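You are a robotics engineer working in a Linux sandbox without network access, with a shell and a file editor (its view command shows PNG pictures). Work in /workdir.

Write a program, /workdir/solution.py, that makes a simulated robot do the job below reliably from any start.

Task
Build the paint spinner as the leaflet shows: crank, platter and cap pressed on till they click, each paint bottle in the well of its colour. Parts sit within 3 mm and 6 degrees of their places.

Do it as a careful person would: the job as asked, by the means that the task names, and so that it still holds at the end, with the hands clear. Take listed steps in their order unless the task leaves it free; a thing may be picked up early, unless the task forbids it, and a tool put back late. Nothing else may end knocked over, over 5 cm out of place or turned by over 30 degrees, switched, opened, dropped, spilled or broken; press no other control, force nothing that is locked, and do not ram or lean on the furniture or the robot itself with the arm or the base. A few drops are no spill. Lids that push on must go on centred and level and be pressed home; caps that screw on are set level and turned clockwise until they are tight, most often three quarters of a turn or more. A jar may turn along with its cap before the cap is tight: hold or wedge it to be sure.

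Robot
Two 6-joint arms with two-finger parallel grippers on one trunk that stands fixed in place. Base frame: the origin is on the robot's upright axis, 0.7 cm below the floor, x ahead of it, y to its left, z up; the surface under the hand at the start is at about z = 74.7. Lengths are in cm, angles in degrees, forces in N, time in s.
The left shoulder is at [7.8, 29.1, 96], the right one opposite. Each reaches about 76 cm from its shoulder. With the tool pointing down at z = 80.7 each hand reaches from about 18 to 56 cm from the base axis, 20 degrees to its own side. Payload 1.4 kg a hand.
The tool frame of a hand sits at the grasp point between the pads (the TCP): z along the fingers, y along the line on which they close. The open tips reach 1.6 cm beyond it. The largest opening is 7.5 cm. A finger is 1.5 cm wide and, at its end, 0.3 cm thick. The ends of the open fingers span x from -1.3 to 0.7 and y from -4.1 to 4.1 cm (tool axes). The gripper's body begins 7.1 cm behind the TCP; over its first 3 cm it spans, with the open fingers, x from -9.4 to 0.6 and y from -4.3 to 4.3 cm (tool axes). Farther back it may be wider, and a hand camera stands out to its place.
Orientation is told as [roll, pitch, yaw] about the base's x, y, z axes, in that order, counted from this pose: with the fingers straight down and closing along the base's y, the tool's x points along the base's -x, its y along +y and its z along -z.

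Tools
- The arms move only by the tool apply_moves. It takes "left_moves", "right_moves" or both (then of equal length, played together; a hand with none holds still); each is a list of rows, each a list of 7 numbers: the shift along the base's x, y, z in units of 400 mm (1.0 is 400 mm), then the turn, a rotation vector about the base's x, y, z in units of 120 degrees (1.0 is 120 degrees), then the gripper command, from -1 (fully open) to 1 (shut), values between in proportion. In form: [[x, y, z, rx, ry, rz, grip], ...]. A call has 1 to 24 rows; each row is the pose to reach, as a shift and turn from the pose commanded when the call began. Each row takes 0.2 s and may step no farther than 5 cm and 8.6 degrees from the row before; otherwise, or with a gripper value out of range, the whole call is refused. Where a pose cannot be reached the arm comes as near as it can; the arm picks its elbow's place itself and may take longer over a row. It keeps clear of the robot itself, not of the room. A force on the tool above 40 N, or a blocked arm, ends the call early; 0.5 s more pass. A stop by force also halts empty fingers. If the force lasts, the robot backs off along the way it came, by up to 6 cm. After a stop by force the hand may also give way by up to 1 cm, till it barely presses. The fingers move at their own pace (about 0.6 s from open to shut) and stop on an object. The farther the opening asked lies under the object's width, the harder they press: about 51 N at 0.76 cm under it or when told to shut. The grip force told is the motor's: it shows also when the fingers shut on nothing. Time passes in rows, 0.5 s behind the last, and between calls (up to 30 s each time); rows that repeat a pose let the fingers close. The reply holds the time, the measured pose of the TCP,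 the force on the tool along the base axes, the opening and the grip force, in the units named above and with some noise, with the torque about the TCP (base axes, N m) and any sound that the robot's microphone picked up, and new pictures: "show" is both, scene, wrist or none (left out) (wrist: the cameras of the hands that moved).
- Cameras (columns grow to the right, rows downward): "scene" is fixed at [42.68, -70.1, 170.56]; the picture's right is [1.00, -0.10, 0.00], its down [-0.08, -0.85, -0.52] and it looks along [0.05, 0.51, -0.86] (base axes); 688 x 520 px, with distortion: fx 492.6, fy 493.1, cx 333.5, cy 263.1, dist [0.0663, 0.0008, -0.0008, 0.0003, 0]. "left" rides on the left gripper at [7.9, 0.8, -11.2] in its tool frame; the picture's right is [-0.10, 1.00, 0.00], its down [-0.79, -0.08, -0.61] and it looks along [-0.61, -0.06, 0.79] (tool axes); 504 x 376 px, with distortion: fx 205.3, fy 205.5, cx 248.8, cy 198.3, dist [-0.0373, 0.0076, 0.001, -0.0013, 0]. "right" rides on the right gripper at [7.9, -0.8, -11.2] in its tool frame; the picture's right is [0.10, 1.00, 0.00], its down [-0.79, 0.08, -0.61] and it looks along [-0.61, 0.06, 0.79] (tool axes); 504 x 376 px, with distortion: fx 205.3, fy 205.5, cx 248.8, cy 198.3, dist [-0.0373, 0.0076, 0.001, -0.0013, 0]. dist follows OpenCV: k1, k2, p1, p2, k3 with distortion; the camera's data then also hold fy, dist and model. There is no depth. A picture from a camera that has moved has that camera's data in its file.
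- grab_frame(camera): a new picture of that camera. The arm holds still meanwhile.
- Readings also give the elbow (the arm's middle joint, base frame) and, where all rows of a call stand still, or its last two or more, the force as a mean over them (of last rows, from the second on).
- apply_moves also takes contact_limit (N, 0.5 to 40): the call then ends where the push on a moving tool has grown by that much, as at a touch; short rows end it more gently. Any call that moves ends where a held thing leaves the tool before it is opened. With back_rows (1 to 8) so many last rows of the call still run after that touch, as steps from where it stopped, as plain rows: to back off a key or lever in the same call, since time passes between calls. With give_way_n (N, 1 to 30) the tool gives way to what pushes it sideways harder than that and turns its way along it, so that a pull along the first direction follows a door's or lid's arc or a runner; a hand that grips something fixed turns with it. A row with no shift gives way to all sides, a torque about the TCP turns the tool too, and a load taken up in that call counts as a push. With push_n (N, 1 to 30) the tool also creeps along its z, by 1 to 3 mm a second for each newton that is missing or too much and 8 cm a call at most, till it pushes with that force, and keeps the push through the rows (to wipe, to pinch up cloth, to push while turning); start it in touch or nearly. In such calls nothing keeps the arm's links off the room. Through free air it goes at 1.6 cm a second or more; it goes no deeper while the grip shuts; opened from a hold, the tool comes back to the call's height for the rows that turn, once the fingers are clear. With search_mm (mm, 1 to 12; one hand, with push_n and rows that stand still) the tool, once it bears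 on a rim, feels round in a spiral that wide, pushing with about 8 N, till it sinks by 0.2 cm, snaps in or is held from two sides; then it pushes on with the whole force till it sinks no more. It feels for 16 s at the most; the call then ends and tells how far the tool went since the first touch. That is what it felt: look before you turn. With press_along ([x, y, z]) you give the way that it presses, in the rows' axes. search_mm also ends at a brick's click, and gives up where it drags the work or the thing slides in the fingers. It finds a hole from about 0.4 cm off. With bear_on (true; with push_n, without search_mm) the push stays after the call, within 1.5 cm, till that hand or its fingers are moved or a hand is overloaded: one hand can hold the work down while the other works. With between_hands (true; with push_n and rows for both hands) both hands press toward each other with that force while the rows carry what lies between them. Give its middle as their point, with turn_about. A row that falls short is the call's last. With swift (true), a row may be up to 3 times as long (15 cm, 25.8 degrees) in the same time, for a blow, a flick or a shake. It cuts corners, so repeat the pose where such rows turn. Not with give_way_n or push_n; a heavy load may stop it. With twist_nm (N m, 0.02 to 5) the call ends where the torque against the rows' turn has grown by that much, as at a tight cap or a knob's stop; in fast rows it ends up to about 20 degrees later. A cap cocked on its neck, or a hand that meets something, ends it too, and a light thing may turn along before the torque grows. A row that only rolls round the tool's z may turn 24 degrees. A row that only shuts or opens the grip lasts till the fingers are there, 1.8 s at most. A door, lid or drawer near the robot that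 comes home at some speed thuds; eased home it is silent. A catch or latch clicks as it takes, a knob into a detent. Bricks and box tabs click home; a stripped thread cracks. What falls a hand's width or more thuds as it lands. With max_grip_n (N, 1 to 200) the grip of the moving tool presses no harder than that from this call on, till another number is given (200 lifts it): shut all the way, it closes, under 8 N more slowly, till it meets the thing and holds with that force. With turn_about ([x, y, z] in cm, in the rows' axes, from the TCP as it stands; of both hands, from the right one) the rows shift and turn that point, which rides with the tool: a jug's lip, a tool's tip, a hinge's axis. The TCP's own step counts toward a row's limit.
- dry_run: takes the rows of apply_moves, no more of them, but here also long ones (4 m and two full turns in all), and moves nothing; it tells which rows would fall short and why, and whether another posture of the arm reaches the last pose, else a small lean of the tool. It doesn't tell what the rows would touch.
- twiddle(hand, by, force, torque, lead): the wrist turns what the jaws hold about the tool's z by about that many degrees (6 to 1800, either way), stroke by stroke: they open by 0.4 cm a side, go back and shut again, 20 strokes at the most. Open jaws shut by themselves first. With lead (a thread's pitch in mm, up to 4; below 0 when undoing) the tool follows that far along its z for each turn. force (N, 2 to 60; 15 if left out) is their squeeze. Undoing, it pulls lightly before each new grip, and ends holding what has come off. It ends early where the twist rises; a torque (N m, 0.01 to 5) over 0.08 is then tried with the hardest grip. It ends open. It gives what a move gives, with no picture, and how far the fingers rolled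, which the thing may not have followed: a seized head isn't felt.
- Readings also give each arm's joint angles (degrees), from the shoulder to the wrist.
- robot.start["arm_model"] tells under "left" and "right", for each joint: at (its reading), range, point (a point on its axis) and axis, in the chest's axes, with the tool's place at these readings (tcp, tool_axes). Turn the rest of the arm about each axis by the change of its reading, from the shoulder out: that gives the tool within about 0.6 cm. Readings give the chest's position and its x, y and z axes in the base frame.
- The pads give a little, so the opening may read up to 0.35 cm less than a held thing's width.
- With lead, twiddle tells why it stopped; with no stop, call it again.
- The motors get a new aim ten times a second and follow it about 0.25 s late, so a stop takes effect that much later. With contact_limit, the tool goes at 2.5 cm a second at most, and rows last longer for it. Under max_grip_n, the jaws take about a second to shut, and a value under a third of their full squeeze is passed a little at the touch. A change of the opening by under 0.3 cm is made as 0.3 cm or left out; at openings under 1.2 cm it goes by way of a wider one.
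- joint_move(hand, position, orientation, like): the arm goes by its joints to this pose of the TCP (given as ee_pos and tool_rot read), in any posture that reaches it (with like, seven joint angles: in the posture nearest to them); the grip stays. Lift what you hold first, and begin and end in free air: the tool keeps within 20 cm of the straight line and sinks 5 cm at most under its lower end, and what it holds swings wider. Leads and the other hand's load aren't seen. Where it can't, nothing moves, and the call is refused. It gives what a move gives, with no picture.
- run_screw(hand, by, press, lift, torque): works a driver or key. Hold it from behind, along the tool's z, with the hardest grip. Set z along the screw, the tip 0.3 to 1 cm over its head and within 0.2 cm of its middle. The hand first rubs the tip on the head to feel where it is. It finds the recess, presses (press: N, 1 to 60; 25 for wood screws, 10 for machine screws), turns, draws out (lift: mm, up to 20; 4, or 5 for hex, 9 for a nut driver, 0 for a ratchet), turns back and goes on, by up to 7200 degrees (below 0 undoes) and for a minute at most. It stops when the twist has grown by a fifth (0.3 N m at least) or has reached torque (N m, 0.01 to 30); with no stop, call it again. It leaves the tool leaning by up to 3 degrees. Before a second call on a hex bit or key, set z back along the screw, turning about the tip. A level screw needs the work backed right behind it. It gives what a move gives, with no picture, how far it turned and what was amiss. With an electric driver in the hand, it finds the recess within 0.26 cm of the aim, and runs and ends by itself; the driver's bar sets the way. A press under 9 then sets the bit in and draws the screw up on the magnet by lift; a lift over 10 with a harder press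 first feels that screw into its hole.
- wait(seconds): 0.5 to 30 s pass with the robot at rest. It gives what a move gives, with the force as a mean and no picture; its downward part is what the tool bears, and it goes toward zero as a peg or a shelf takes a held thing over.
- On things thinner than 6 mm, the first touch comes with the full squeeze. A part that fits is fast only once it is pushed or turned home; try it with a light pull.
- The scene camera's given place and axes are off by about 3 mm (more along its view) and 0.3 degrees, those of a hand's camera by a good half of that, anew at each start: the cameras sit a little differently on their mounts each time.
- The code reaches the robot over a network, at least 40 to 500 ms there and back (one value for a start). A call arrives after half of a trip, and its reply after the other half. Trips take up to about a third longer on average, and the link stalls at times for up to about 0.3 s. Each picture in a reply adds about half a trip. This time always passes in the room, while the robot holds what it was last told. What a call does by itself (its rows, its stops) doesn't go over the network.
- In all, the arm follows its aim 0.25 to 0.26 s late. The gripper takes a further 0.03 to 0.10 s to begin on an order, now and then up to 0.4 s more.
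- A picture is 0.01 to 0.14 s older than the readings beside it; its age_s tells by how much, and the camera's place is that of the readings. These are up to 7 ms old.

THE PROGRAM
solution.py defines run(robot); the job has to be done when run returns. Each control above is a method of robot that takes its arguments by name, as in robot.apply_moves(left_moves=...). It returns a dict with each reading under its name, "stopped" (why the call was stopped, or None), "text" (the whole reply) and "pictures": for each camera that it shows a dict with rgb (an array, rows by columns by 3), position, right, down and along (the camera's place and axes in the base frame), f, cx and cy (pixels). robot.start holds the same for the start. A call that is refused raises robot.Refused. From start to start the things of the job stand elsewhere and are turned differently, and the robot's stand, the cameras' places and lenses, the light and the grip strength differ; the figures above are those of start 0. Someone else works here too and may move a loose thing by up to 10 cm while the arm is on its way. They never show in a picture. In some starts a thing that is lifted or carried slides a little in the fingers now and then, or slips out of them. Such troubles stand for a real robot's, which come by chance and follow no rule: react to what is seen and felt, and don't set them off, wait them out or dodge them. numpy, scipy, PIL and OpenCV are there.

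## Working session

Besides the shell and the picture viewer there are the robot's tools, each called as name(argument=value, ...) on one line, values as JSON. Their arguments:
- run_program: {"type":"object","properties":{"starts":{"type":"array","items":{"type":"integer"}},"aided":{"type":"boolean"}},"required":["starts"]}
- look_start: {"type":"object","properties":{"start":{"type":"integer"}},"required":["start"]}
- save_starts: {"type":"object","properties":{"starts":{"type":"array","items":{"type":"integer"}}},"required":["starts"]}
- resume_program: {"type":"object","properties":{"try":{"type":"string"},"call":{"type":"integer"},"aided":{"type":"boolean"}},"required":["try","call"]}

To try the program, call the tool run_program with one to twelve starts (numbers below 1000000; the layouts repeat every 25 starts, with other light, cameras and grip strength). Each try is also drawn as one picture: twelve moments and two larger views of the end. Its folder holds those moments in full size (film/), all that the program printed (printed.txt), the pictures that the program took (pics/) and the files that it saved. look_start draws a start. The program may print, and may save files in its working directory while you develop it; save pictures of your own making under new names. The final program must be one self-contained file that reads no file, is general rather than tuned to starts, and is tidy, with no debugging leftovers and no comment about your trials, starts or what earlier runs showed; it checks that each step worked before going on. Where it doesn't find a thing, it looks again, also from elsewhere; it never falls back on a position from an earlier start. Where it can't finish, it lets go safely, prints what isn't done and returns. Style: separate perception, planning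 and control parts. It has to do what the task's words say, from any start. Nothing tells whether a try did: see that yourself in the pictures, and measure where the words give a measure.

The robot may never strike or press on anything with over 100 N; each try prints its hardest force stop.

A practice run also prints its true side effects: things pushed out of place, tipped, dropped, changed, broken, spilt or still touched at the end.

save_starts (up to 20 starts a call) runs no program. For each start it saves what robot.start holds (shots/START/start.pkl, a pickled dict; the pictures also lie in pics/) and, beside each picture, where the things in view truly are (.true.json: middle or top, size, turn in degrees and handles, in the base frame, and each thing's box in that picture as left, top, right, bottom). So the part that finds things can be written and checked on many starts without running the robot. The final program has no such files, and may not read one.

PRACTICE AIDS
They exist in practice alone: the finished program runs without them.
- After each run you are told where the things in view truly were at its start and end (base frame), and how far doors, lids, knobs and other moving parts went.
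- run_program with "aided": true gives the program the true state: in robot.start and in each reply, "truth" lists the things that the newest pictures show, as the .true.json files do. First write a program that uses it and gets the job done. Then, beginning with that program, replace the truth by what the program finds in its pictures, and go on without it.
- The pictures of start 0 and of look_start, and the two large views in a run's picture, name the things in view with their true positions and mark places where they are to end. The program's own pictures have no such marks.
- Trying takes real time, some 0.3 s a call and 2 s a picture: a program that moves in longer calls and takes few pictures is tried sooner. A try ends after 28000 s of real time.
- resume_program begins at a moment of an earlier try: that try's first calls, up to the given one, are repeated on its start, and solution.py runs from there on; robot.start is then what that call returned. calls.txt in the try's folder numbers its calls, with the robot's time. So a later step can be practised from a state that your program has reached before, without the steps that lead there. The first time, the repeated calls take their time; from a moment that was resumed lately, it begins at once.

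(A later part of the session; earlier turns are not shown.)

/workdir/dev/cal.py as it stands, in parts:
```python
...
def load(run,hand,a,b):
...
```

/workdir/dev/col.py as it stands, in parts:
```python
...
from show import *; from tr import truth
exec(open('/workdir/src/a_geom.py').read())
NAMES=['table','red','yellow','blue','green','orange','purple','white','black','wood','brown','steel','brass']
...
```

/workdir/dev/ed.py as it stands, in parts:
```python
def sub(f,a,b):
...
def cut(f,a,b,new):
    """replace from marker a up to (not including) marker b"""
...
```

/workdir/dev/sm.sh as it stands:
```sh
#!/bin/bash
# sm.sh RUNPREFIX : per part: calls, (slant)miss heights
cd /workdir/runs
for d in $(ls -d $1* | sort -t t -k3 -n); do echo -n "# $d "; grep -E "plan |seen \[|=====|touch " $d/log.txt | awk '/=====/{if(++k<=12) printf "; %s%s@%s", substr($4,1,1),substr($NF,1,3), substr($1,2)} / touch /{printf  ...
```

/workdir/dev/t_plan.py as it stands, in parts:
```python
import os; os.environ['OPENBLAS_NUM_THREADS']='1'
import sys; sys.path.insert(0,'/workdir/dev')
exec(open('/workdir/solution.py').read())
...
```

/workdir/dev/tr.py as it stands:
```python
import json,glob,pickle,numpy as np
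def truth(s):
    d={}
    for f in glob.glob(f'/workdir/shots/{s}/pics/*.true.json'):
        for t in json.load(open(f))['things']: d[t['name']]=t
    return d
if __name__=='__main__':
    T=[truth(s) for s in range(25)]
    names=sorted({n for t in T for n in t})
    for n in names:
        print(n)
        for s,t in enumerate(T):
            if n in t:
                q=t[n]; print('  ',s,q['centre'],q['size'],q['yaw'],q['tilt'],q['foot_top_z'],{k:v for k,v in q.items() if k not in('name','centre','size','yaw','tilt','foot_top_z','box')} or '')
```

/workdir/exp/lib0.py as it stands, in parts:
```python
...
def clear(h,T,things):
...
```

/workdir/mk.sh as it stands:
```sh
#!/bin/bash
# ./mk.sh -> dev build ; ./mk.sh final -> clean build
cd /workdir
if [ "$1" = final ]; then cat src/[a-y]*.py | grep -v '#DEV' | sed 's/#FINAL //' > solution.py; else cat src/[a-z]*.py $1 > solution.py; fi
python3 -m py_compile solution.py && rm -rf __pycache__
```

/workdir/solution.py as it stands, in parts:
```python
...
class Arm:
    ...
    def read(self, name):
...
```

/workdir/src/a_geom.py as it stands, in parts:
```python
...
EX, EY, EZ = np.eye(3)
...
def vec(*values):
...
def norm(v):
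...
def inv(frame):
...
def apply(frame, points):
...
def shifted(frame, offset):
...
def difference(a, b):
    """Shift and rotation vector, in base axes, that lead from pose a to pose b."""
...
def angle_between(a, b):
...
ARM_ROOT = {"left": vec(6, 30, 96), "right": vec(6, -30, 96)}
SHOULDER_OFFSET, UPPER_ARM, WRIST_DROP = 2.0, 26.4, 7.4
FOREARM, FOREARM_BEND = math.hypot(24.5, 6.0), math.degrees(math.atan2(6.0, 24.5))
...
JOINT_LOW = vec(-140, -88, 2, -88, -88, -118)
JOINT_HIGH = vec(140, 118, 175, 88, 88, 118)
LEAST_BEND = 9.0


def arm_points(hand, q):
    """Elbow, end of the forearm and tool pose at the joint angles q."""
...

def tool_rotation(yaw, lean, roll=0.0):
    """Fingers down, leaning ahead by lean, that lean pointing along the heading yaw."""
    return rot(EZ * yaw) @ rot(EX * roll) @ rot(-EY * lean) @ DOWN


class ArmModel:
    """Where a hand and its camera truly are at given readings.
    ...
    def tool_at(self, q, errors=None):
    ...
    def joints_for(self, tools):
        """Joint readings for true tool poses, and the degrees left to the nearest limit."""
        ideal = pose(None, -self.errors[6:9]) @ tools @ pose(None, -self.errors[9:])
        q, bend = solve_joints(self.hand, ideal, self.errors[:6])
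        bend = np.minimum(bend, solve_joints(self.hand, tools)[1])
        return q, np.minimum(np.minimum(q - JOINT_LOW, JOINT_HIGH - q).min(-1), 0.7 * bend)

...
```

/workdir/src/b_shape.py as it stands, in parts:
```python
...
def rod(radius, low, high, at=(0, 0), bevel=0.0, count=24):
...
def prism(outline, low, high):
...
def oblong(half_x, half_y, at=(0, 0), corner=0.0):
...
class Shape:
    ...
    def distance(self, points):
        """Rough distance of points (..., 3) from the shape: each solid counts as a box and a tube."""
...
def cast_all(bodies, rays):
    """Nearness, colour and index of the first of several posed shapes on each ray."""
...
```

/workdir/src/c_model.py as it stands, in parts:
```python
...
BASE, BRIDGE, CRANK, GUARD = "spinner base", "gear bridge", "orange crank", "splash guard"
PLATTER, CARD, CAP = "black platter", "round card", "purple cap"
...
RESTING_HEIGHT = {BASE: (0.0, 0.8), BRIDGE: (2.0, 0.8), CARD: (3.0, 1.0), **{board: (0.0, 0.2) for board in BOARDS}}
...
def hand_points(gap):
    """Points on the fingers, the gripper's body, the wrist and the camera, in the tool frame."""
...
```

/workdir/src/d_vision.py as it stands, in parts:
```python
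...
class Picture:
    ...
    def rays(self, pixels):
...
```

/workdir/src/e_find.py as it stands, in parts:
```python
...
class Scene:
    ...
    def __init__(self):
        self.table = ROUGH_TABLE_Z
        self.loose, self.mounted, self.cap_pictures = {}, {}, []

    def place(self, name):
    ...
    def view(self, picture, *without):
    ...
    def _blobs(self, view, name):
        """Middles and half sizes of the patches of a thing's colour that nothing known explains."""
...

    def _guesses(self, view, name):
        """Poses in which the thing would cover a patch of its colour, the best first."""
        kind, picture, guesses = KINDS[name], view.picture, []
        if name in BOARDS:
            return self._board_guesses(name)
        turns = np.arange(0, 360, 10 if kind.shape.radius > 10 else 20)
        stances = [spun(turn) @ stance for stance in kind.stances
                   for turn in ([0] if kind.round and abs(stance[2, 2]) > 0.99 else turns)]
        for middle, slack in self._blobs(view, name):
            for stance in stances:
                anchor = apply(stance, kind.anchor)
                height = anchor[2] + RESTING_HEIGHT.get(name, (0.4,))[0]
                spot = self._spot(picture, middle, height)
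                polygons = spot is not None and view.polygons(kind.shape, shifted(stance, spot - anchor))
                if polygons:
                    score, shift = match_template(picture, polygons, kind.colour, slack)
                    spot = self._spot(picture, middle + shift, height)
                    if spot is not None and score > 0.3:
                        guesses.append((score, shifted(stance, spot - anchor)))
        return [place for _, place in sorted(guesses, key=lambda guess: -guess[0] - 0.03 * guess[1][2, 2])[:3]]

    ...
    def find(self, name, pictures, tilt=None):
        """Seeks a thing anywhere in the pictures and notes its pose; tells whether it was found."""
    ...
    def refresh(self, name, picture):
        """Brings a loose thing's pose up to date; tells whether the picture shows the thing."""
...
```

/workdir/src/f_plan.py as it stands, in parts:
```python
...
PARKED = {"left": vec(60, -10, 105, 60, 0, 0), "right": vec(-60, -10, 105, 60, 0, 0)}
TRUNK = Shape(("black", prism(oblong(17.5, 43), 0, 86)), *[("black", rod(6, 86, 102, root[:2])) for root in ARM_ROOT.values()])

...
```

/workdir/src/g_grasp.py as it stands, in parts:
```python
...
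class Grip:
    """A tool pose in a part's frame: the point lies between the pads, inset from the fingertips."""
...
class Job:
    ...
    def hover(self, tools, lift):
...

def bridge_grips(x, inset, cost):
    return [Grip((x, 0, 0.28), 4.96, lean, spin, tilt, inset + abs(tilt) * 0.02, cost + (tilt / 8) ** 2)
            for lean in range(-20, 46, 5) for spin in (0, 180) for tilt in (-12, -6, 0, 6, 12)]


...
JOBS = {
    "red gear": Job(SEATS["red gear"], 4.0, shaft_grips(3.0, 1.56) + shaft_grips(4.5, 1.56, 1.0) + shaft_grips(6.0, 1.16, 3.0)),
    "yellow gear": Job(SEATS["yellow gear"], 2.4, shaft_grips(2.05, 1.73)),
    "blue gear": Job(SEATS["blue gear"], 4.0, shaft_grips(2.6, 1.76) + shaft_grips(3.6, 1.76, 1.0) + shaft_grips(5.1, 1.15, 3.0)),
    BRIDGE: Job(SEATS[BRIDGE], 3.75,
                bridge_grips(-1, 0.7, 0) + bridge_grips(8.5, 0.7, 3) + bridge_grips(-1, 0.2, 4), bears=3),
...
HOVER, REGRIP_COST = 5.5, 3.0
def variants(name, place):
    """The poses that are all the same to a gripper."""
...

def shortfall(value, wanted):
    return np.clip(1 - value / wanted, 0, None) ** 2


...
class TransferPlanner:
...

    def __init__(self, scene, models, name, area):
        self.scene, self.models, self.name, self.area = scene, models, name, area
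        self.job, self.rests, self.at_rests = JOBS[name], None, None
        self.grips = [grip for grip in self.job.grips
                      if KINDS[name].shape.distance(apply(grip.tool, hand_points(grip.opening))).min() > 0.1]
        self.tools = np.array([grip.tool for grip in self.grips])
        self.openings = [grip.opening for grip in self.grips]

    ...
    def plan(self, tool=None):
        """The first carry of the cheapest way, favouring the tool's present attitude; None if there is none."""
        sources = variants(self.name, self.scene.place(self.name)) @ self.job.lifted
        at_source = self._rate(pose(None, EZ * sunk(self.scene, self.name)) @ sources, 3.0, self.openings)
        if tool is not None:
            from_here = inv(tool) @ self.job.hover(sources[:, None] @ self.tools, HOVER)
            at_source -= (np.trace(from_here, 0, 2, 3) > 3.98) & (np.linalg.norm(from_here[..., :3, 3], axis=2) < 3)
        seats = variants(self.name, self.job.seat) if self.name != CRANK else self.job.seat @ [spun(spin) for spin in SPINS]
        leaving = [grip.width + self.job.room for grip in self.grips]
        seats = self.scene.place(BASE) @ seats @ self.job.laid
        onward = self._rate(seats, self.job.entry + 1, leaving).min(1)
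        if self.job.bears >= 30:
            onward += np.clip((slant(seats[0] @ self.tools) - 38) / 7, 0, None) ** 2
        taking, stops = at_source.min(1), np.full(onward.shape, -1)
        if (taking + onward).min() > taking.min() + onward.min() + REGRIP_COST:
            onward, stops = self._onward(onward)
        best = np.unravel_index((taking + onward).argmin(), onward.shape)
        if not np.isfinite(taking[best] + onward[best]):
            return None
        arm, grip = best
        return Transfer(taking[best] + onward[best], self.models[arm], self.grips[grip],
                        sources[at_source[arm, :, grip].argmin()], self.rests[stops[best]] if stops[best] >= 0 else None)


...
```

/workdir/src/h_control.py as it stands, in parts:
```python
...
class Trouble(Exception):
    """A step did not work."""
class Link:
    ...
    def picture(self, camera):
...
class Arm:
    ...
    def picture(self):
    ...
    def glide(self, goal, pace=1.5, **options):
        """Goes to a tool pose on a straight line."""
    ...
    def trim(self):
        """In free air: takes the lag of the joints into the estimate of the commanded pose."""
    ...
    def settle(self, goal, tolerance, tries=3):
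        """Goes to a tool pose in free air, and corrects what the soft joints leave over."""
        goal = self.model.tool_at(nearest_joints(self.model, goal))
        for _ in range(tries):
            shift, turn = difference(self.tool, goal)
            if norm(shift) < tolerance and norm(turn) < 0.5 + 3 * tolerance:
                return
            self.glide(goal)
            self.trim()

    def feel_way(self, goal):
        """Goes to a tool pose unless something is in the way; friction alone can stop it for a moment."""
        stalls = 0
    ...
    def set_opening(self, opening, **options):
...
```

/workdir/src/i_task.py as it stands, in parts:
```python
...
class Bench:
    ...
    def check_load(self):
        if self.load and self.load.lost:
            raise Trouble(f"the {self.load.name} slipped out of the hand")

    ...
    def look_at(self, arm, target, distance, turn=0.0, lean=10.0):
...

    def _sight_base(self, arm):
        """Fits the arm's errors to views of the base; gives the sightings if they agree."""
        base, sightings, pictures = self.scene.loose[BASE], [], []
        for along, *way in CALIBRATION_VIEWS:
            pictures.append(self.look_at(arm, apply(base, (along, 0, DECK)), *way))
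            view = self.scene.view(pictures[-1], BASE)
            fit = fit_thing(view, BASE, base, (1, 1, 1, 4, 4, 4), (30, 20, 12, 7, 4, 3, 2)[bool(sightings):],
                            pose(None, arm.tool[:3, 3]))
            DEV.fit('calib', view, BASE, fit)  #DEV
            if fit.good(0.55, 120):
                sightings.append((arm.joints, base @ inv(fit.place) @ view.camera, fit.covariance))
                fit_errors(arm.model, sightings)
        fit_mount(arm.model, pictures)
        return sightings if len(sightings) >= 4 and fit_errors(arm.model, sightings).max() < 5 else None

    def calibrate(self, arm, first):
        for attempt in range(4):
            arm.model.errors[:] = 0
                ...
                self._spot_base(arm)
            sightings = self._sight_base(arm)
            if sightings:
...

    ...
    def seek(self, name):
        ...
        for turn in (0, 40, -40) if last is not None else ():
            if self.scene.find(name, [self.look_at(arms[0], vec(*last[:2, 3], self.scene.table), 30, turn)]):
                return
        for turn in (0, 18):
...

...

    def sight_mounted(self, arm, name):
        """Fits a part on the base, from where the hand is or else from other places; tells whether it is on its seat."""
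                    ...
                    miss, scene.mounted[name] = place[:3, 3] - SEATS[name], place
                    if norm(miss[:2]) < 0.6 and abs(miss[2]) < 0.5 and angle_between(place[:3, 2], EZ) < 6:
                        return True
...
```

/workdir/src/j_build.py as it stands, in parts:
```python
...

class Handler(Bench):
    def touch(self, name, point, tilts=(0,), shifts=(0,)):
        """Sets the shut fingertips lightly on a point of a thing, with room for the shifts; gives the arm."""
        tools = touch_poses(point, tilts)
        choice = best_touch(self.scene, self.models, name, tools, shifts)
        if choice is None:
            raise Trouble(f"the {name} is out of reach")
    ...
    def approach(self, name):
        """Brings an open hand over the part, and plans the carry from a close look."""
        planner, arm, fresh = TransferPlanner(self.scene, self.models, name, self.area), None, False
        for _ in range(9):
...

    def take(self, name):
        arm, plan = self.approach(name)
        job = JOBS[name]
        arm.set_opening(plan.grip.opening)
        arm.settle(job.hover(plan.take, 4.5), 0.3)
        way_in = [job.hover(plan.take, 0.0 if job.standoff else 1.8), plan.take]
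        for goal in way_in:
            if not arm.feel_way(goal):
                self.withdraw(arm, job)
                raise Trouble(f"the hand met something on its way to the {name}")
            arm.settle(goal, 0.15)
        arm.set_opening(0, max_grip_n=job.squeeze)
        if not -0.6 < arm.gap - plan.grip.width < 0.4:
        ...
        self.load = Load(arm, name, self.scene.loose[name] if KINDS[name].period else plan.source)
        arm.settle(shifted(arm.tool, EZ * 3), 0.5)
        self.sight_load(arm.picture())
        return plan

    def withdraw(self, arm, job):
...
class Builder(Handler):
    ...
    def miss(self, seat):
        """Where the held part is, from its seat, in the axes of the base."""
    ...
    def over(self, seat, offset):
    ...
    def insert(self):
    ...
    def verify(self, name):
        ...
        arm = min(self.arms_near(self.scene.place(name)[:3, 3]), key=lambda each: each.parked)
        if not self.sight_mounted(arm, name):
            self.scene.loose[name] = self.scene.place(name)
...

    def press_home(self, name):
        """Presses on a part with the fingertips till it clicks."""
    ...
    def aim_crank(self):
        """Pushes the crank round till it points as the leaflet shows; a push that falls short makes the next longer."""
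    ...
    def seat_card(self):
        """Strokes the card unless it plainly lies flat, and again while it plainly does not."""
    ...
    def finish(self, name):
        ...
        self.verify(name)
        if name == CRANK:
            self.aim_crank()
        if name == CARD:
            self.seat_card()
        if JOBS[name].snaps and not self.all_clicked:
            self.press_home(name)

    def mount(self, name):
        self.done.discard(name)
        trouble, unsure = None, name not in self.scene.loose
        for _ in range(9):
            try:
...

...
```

View /workdir/view/v.png

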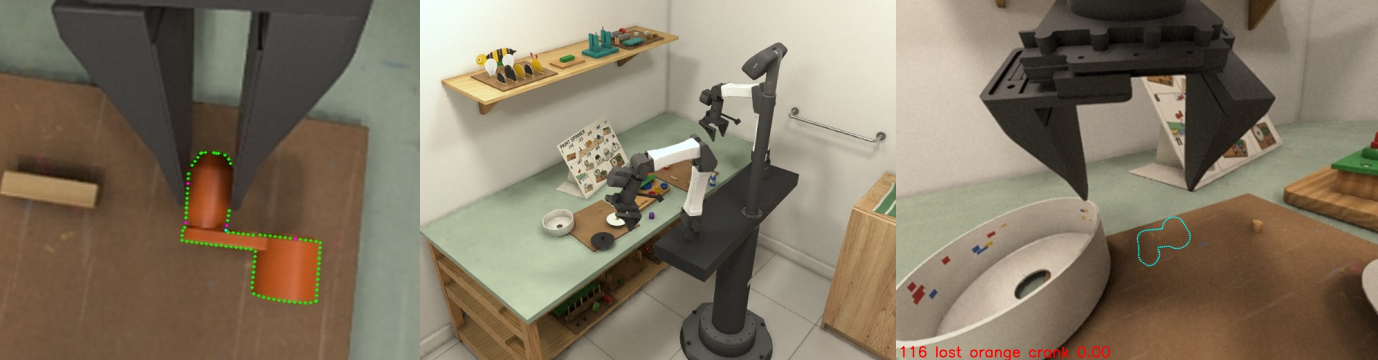

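save_starts(starts=[25,26,27,28,29,30,31,33,34,35,36,37,38,39,41,42,43,44,45,46])

```text
shots/25: start.pkl, pics/000_scene.true.json, pics/000_right.true.json, pics/000_left.true.json
shots/26: start.pkl, pics/000_scene.true.json, pics/000_right.true.json, pics/000_left.true.json
shots/27: start.pkl, pics/000_scene.true.json, pics/000_right.true.json, pics/000_left.true.json
shots/28: start.pkl, pics/000_scene.true.json, pics/000_right.true.json, pics/000_left.true.json
shots/29: start.pkl, pics/000_scene.true.json, pics/000_right.true.json, pics/000_left.true.json
shots/30: start.pkl, pics/000_scene.true.json, pics/000_right.true.json, pics/000_left.true.json
shots/31: start.pkl, pics/000_scene.true.json, pics/000_right.true.json, pics/000_left.true.json
shots/33: start.pkl, pics/000_scene.true.json, pics/000_right.true.json, pics/000_left.true.json
shots/34: start.pkl, pics/000_scene.true.json, pics/000_right.true.json, pics/000_left.true.json
shots/35: start.pkl, pics/000_scene.true.json, pics/000_right.true.json, pics/000_left.true.json
shots/36: start.pkl, pics/000_scene.true.json, pics/000_right.true.json, pics/000_left.true.json
shots/37: start.pkl, pics/000_scene.true.json, pics/000_right.true.json, pics/000_left.true.json
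shots/38: start.pkl, pics/000_scene.true.json, pics/000_right.true.json, pics/000_left.true.json
shots/39: start.pkl, pics/000_scene.true.json, pics/000_right.true.json, pics/000_left.true.json
shots/41: start.pkl, pics/000_scene.true.json, pics/000_right.true.json, pics/000_left.true.json
shots/42: start.pkl, pics/000_scene.true.json, pics/000_right.true.json, pics/000_left.true.json
shots/43: start.pkl, pics/000_scene.true.json, pics/000_right.true.json, pics/000_left.true.json
shots/44: start.pkl, pics/000_scene.true.json, pics/000_right.true.json, pics/000_left.true.json
shots/45: start.pkl, pics/000_scene.true.json, pics/000_right.true.json, pics/000_left.true.json
shots/46: start.pkl, pics/000_scene.true.json, pics/000_right.true.json, pics/000_left.true.json
```

```bash
cd /workdir && cat > /tmp/t.py <<'EOF'
import sys; sys.path.insert(0,'/workdir/dev')
from t_plan import *
for run,cp,q in (('026_start3',301,[69,63,98,-59,15,98]),('017_start15',307,[68,70,77,-46,-2,87])):
    table,loose,mounted,area,tints,A,c,n=pickle.load(open(f'/workdir/runs/{run}/cp{cp}.pkl','rb'))
    m=ArmModel('right',A[1][1]); m.errors=A[1][0]; print(m.errors)
    t=m.tool_at(vec(*q))
    for lift in (0,2.6,5.5):
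        h=JOBS[CARD].hover(t,lift); qq=m.joints_for(h)[0]; e,f,tt=arm_points('right',qq)
        print(lift,qq.round(),e,f,TRUNK.distance(apply(h,hand_points(5))).min().round(1),TRUNK.distance(np.linspace(e,f,11)).round(1))
for s in [*range(25,32),*range(33,40),*range(41,47)]:
    a,b=truth(s)[BASE]['centre'],truth(s-25)[BASE]['centre']; print(s,a[:2],np.subtract(a,b)[:2],end='; ')
EOF
python3 /tmp/t.py
```

```text
[ 0.09 -0.03  0.63  4.01 -0.6  -3.88  1.34 -0.72  0.43  0.02  0.    0.16]
0 [ 68.  59. 107. -63.  16.  98.] [ 15.17  -7.21 109.71] [19.66  3.95 87.54] 1.6 [20.1 20.5 19.3 17.1 14.8 12.6 10.4  8.2  6.1  4.1  2.7]
2.6 [ 68.  54. 108. -60.  16.  98.] [ 14.7   -8.38 111.6 ] [19.66  3.94 90.15] 1.6 [19.8 20.  20.6 19.2 17.  14.9 12.7 10.6  8.5  6.5  4.7]
5.5 [ 68.  48. 109. -56.  16.  98.] [ 14.13  -9.8  113.49] [19.65  3.93 93.07] 1.6 [19.5 19.6 20.1 20.9 19.3 17.3 15.2 13.2 11.2  9.3  7.4]
[ 1.8   0.08 -0.35  5.46 -1.23 -1.62  2.84 -0.47 -0.57 -0.01  0.13  0.21]
0 [ 68.  64.  88. -51.  -2.  87.] [ 15.59  -6.06 107.44] [21.79  9.44 88.54] 2.3 [20.5 19.6 17.7 15.8 13.9 12.  10.3  8.6  7.   5.8  5. ]
2.6 [ 68.  60.  89. -48.  -2.  87.] [ 15.24  -6.91 109.18] [21.79  9.45 91.13] 3.6 [20.2 21.3 19.6 17.8 16.  14.2 12.5 10.8  9.2  7.8  6.7]
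5.5 [ 68.  56.  90. -45.  -2.  87.] [ 14.84  -7.93 110.93] [21.79  9.45 94.02] 5.7 [19.9 20.9 21.5 19.9 18.2 16.5 14.9 13.3 11.8 10.4  9.1]
25 [52.5, 5.3] [0. 0.]; 26 [46.9, 1.9] [0. 0.]; 27 [53.2, -1.2] [0. 0.]; 28 [45.4, 9.3] [0. 0.]; 29 [50.3, -4.4] [0. 0.]; 30 [47.8, -5.4] [0. 0.]; 31 [48.6, -1.5] [0. 0.]; 33 [51.9, 13.3] [0. 0.]; 34 [51.3, 15.5] [0. 0.]; 35 [51.5, -2.8] [0. 0.]; 36 [52.9, 5.7] [0. 0.]; 37 [51.0, -3.3] [0. 0.]; 38 [49.0, -4.3] [0. 0.]; 39 [50.5, 3.1] [0. 0.]; 41 [43.8, 7.6] [0. 0.]; 42 [55.3, 0.3] [0. 0.]; 43 [48.3, 15.8] [0. 0.]; 44 [46.9, 0.6] [0. 0.]; 45 [55.9, 11.1] [0. 0.]; 46 [48.2, -2.2] [0. 0.]; 
```

```bash
cd /workdir && cat > /tmp/e.py <<'EOF'
import sys; sys.path.insert(0,'/workdir/dev')
from ed import sub,cut
# 1 calibration
sub('i_task.py','def _sight_base(self, arm):','def _sight_base(self, arm, tolerance):')
sub('i_task.py','.max() < 5 else None','.max() < tolerance else None')
sub('i_task.py','sightings = self._sight_base(arm)','sightings = self._sight_base(arm, 5 + 4 * attempt)')
# 2 trunk
sub('a_geom.py','''LEAST_BEND = 9.0
''','''LEAST_BEND = 9.0
TRUNK_FRONT, TRUNK_TOP, WRIST_ROOM = 17.5, 86.0, 4.6
''')
sub('a_geom.py','''def tool_rotation(''','''def wrist_room(hand, q):
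    """How much nearer to the trunk the robot lets the end of its forearm come, at joint angles (..., 6)."""
    turn, upper, lower = np.radians([q[..., 0], q[..., 1], q[..., 1] + q[..., 2] - FOREARM_BEND])
    ahead = ARM_ROOT[hand][0] + np.cos(turn) * (SHOULDER_OFFSET + UPPER_ARM * np.sin(upper) + FOREARM * np.sin(lower))
    height = ARM_ROOT[hand][2] + UPPER_ARM * np.cos(upper) + FOREARM * np.cos(lower)
    return np.hypot(np.maximum(ahead - TRUNK_FRONT, 0), np.maximum(height - TRUNK_TOP, 0)) - WRIST_ROOM


def tool_rotation(''')
sub('a_geom.py','''        return q, np.minimum(np.minimum(q - JOINT_LOW, JOINT_HIGH - q).min(-1), 0.7 * bend)''',
'''        return q, np.min([np.minimum(q - JOINT_LOW, JOINT_HIGH - q).min(-1), 0.7 * bend, 6 * wrist_room(self.hand, q)], axis=0)''')
sub('f_plan.py','''prism(oblong(17.5, 43), 0, 86)), *[("black", rod(6, 86, 102, root[:2]))''','''prism(oblong(TRUNK_FRONT, 43), 0, TRUNK_TOP)),
              *[("black", rod(6, TRUNK_TOP, 102, root[:2]))''')
sub('g_grasp.py','''    def __init__(self, scene, models, name, area):
        self.scene, self.models, self.name, self.area = scene, models, name, area''','''    def __init__(self, scene, models, name, area, failed=()):
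        self.scene, self.models, self.name, self.area, self.failed = scene, models, name, area, failed''')
cut('g_grasp.py','''        if tool is not None:
            from_here''','        seats = variants(','''        takes = sources[:, None] @ self.tools
        if tool is not None:
            at_source -= alike(self.job.hover(takes, HOVER), tool)
        for transfer in self.failed:
            at_source[self.models.index(transfer.model)] += 2.5 * alike(takes, transfer.take, 14)
''')
sub('g_grasp.py','''def shortfall(value, wanted):''','''def alike(tools, tool, angle=8.0):
    change = inv(tool) @ tools
    return (np.trace(change, 0, -2, -1) > 2 + 2 * math.cos(math.radians(angle))) & (np.linalg.norm(change[..., :3, 3], axis=-1) < 3)


def shortfall(value, wanted):''')
sub('g_grasp.py','''favouring the tool's present attitude; None if there is none."""''','''or None; it favours the tool's present pose and shuns grips that failed."""''')
sub('j_build.py','''class Handler(Bench):
''','''class Handler(Bench):
    def __init__(self, robot):
        super().__init__(robot)
        self.tried = []

''')
sub('j_build.py','name, self.area), None, False','name, self.area, self.tried), None, False')
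sub('j_build.py','''        job = JOBS[name]
        arm.set_opening(plan.grip.opening)''','''        job = JOBS[name]
        self.tried.append(plan)
        arm.set_opening(plan.grip.opening)''')
sub('j_build.py','''            if not arm.feel_way(goal):
                self.withdraw(arm, job)
                raise Trouble(f"the hand met something on its way to the {name}")
            arm.settle(goal, 0.15)
''','''            if not (arm.feel_way(goal) and arm.settle(goal, 0.15) < 0.6):
                self.withdraw(arm, job)
                raise Trouble(f"the hand did not get to the {name}")
''')
sub('j_build.py','''        self.done.discard(name)
''','''        self.done.discard(name)
        self.tried.clear()
''')
sub('h_control.py','''corrects what the soft joints leave over."""''','''corrects what the soft joints leave over; gives the distance left."""''')
sub('h_control.py','''                return
            self.glide(goal)
            self.trim()
''','''                break
            self.glide(goal)
            self.trim()
        return norm(difference(self.tool, goal)[0])
''')
# 3 bridge
sub('g_grasp.py','''def bridge_grips(x, inset, cost):
    return [Grip((x, 0, 0.28), 4.96, lean, spin, tilt, inset + abs(tilt) * 0.02, cost + (tilt / 8) ** 2)''','''def bridge_grips(x, inset, cost):
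    """Across the plate; the more the hand leans, the more of the base the plate hides from its camera."""
    return [Grip((x, 0, 0.28), 4.96, lean, spin, tilt, inset + abs(tilt) * 0.02,
                 cost + (tilt / 8) ** 2 + (max(lean - 28, 0) / 6) ** 2 * (x < 0 or spin == 0))''')
# 4 crank
sub('j_build.py','''        if name == CRANK:
            self.aim_crank()
        if name == CARD:
            self.seat_card()
        if JOBS[name].snaps and not self.all_clicked:
            self.press_home(name)
''','''        if JOBS[name].snaps and not self.all_clicked:
            self.press_home(name)
        if name == CRANK:
            self.aim_crank()
        if name == CARD:
            self.seat_card()
''')
sub('i_task.py','''    def sight_mounted(self, arm, name):''','''    def sight_mounted(self, arm, name, leeway):''')
sub('i_task.py','''abs(miss[2]) < 0.5 and angle_between(place[:3, 2], EZ) < 6:''','''abs(miss[2]) < 0.5 * leeway and angle_between(place[:3, 2], EZ) < 6 * leeway:''')
sub('j_build.py','''        if not self.sight_mounted(arm, name):''','''        if not self.sight_mounted(arm, name, 2 if JOBS[name].snaps and not self.all_clicked else 1):''')
# 5 seek
sub('i_task.py','''            if self.scene.find(name, [self.look_at(arms[0], vec(*last[:2, 3], self.scene.table), 30, turn)]):
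                return''','''            target = vec(*last[:2, 3], min(last[2, 3], self.scene.table + 5))
            if self.scene.refresh(name, self.look_at(arms[0], target, 30, turn)):
                return''')
sub('e_find.py','''        for middle, slack in self._blobs(view, name):
            for stance in stances:
                anchor = apply(stance, kind.anchor)
                height = anchor[2] + RESTING_HEIGHT.get(name, (0.4,))[0]
''','''        for middle, slack in self._blobs(view, name):
            for stance, floor in itertools.product(stances, self._floors(view, name, middle)):
                anchor = apply(stance, kind.anchor)
                height = anchor[2] + floor
''')
sub('e_find.py','''    def _guesses(self, view, name):''','''    def _floors(self, view, name, pixel):
        """Heights at which a thing seen at a pixel may rest: its usual one, and on what lies behind it if that is the base."""
        floors, ray = [RESTING_HEIGHT.get(name, (0.4,))[0]], view.picture.rays(pixel)
        if name in self.handled:
            nearness = cast_all(view.others[len(view.picture.hand):], ray)[0][0]
            behind = apply(view.camera, ray[0] / nearness)[2] - self.table if nearness else 0.4
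            floors += [behind] * (abs(behind - floors[0]) > 1.2)
        return floors

    def _guesses(self, view, name):''')
sub('e_find.py','and on what lies behind it if that is the base.','and if it may have fallen, on what lies behind it.')
sub('e_find.py','''        self.loose, self.mounted, self.cap_pictures = {}, {}, []''','''        self.loose, self.mounted, self.handled, self.cap_pictures = {}, {}, set(), []''')
sub('j_build.py','''        arm.settle(shifted(arm.tool, EZ * 3), 0.5)
        self.sight_load''','''        self.scene.handled.add(name)
        arm.settle(shifted(arm.tool, EZ * 3), 0.5)
        self.sight_load''')
sub('i_task.py','''        if self.load and self.load.lost:
''','''        if self.load and self.load.lost:
''')
EOF
python3 /tmp/e.py && sed -i 's/floors += \[behind\] \* (abs(behind - floors\[0\]) > 1.2)/floors += [behind] if abs(behind - floors[0]) > 1.2 else []/' src/e_find.py && ./mk.sh && python3 dev/t_plan.py "[BRIDGE,CARD]" | awk '{printf "%s %s %s %s %s | ",$1,$2,$3,$4,$5}'
```

```text
0 r20 4.3 r73 12.0 | 1 r25 1.0 l73 11.6 | 2 r25 4.3 r73 10.5 | 3 l35 2.9 l73 11.8 | 4 r25 0.9 r73 10.6 | 5 r15 0.5 r73 10.6 | 6 r25 0.9 r73 10.7 | 7 l30 2.0 r73 10.3 | 8 l40 6.0 l73 11.3 | 9 r45 6.8 l73 11.2 | 10 r30 1.7 r73 10.4 | 11 r35 4.7 l73 10.2 | 12 r20 1.0 r73 10.9 | 13 r20 0.7 l73 11.3 | 14 r15 3.7 r73 10.7 | 15 r30 1.1 r73 10.5 | 16 r30 1.2 l73 13.9 | 17 r35 7.1 r73 10.3 | 18 l25 0.6 r73 10.9 | 19 r20 0.6 l73 11.2 | 20 r45 9.6 l73 10.5 | 21 r20 0.6 l73 11.4 | 22 r30 2.2 r73 10.5 | 23 l41 17.2 l73 10.2 | 24 r20 0.9 r73 10.8 | 
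```

```bash
cd /workdir && cat mk.sh && wc -l src/* && ./mk.sh && python -c "import ast;ast.parse(open('solution.py').read())" && cat dev/ov.sh dev/lg.sh dev/rs.sh && ls
```

```text
#!/bin/bash
# ./mk.sh -> dev build ; ./mk.sh final -> clean build
cd /workdir
if [ "$1" = final ]; then cat src/[a-y]*.py | grep -v '#DEV' | sed 's/#FINAL //' > solution.py; else cat src/[a-z]*.py $1 > solution.py; fi
python3 -m py_compile solution.py && rm -rf __pycache__
   188 src/a_geom.py
    24 src/b0_colour.py
   150 src/b_shape.py
   154 src/c_model.py
   250 src/d_vision.py
   250 src/e_find.py
    98 src/f_plan.py
   298 src/g_grasp.py
   182 src/h_control.py
   212 src/i_task.py
   319 src/j_build.py
    54 src/z_dev.py
  2179 total
#!/bin/bash
# ov.sh RUNPREFIX : overview of troubles per try
cd /workdir/runs
for d in $(ls -d $1* | sort -t t -k3 -n); do echo "## $d: $(tr '\n' ' ' < $d/printed.txt | cut -c1-200)"
 ../dev/sm.sh $d | head -1 | cut -d" " -f3-
 grep -E "TROUBLE|heard|leaves|left the|slip|blocked" $d/log.txt | grep -v "'snap'" | sed -E 's/ +/ /g; s/ [0-9]+s\]/]/' | cut -c1-200 | head -${2:-12}
done
#!/bin/bash
# lg.sh RUN from to [grep -v pattern]
awk -v a=$2 -v b=$3 '{n=substr($1,2)+0; if(n>=a&&n<=b) print}' /workdir/runs/$1/log.txt | grep -vE "\{\} F .* [0-9.]+ +\{.stops so far|cand|${4:-zzzz}" | sed -E 's/ +/ /g; s/\[ /[/g; s/([^0-9])0\./\1./g; s/spinner //; s/ [0-9]+s\]/]/' | cut -c1-${5:-230}
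#!/bin/bash
# rs.sh RUN CALL [extra] : dev build that resumes from checkpoint cpCALL.pkl of RUN
cd /workdir; echo "CP='$(base64 -w0 runs/$1/cp$2.pkl)'" > /tmp/cp.py; cat $3 /dev/null >> /tmp/cp.py; ./mk.sh /tmp/cp.py
dev
exp
mk.sh
pics
runs
shots
solution.py
src
start0
view
```

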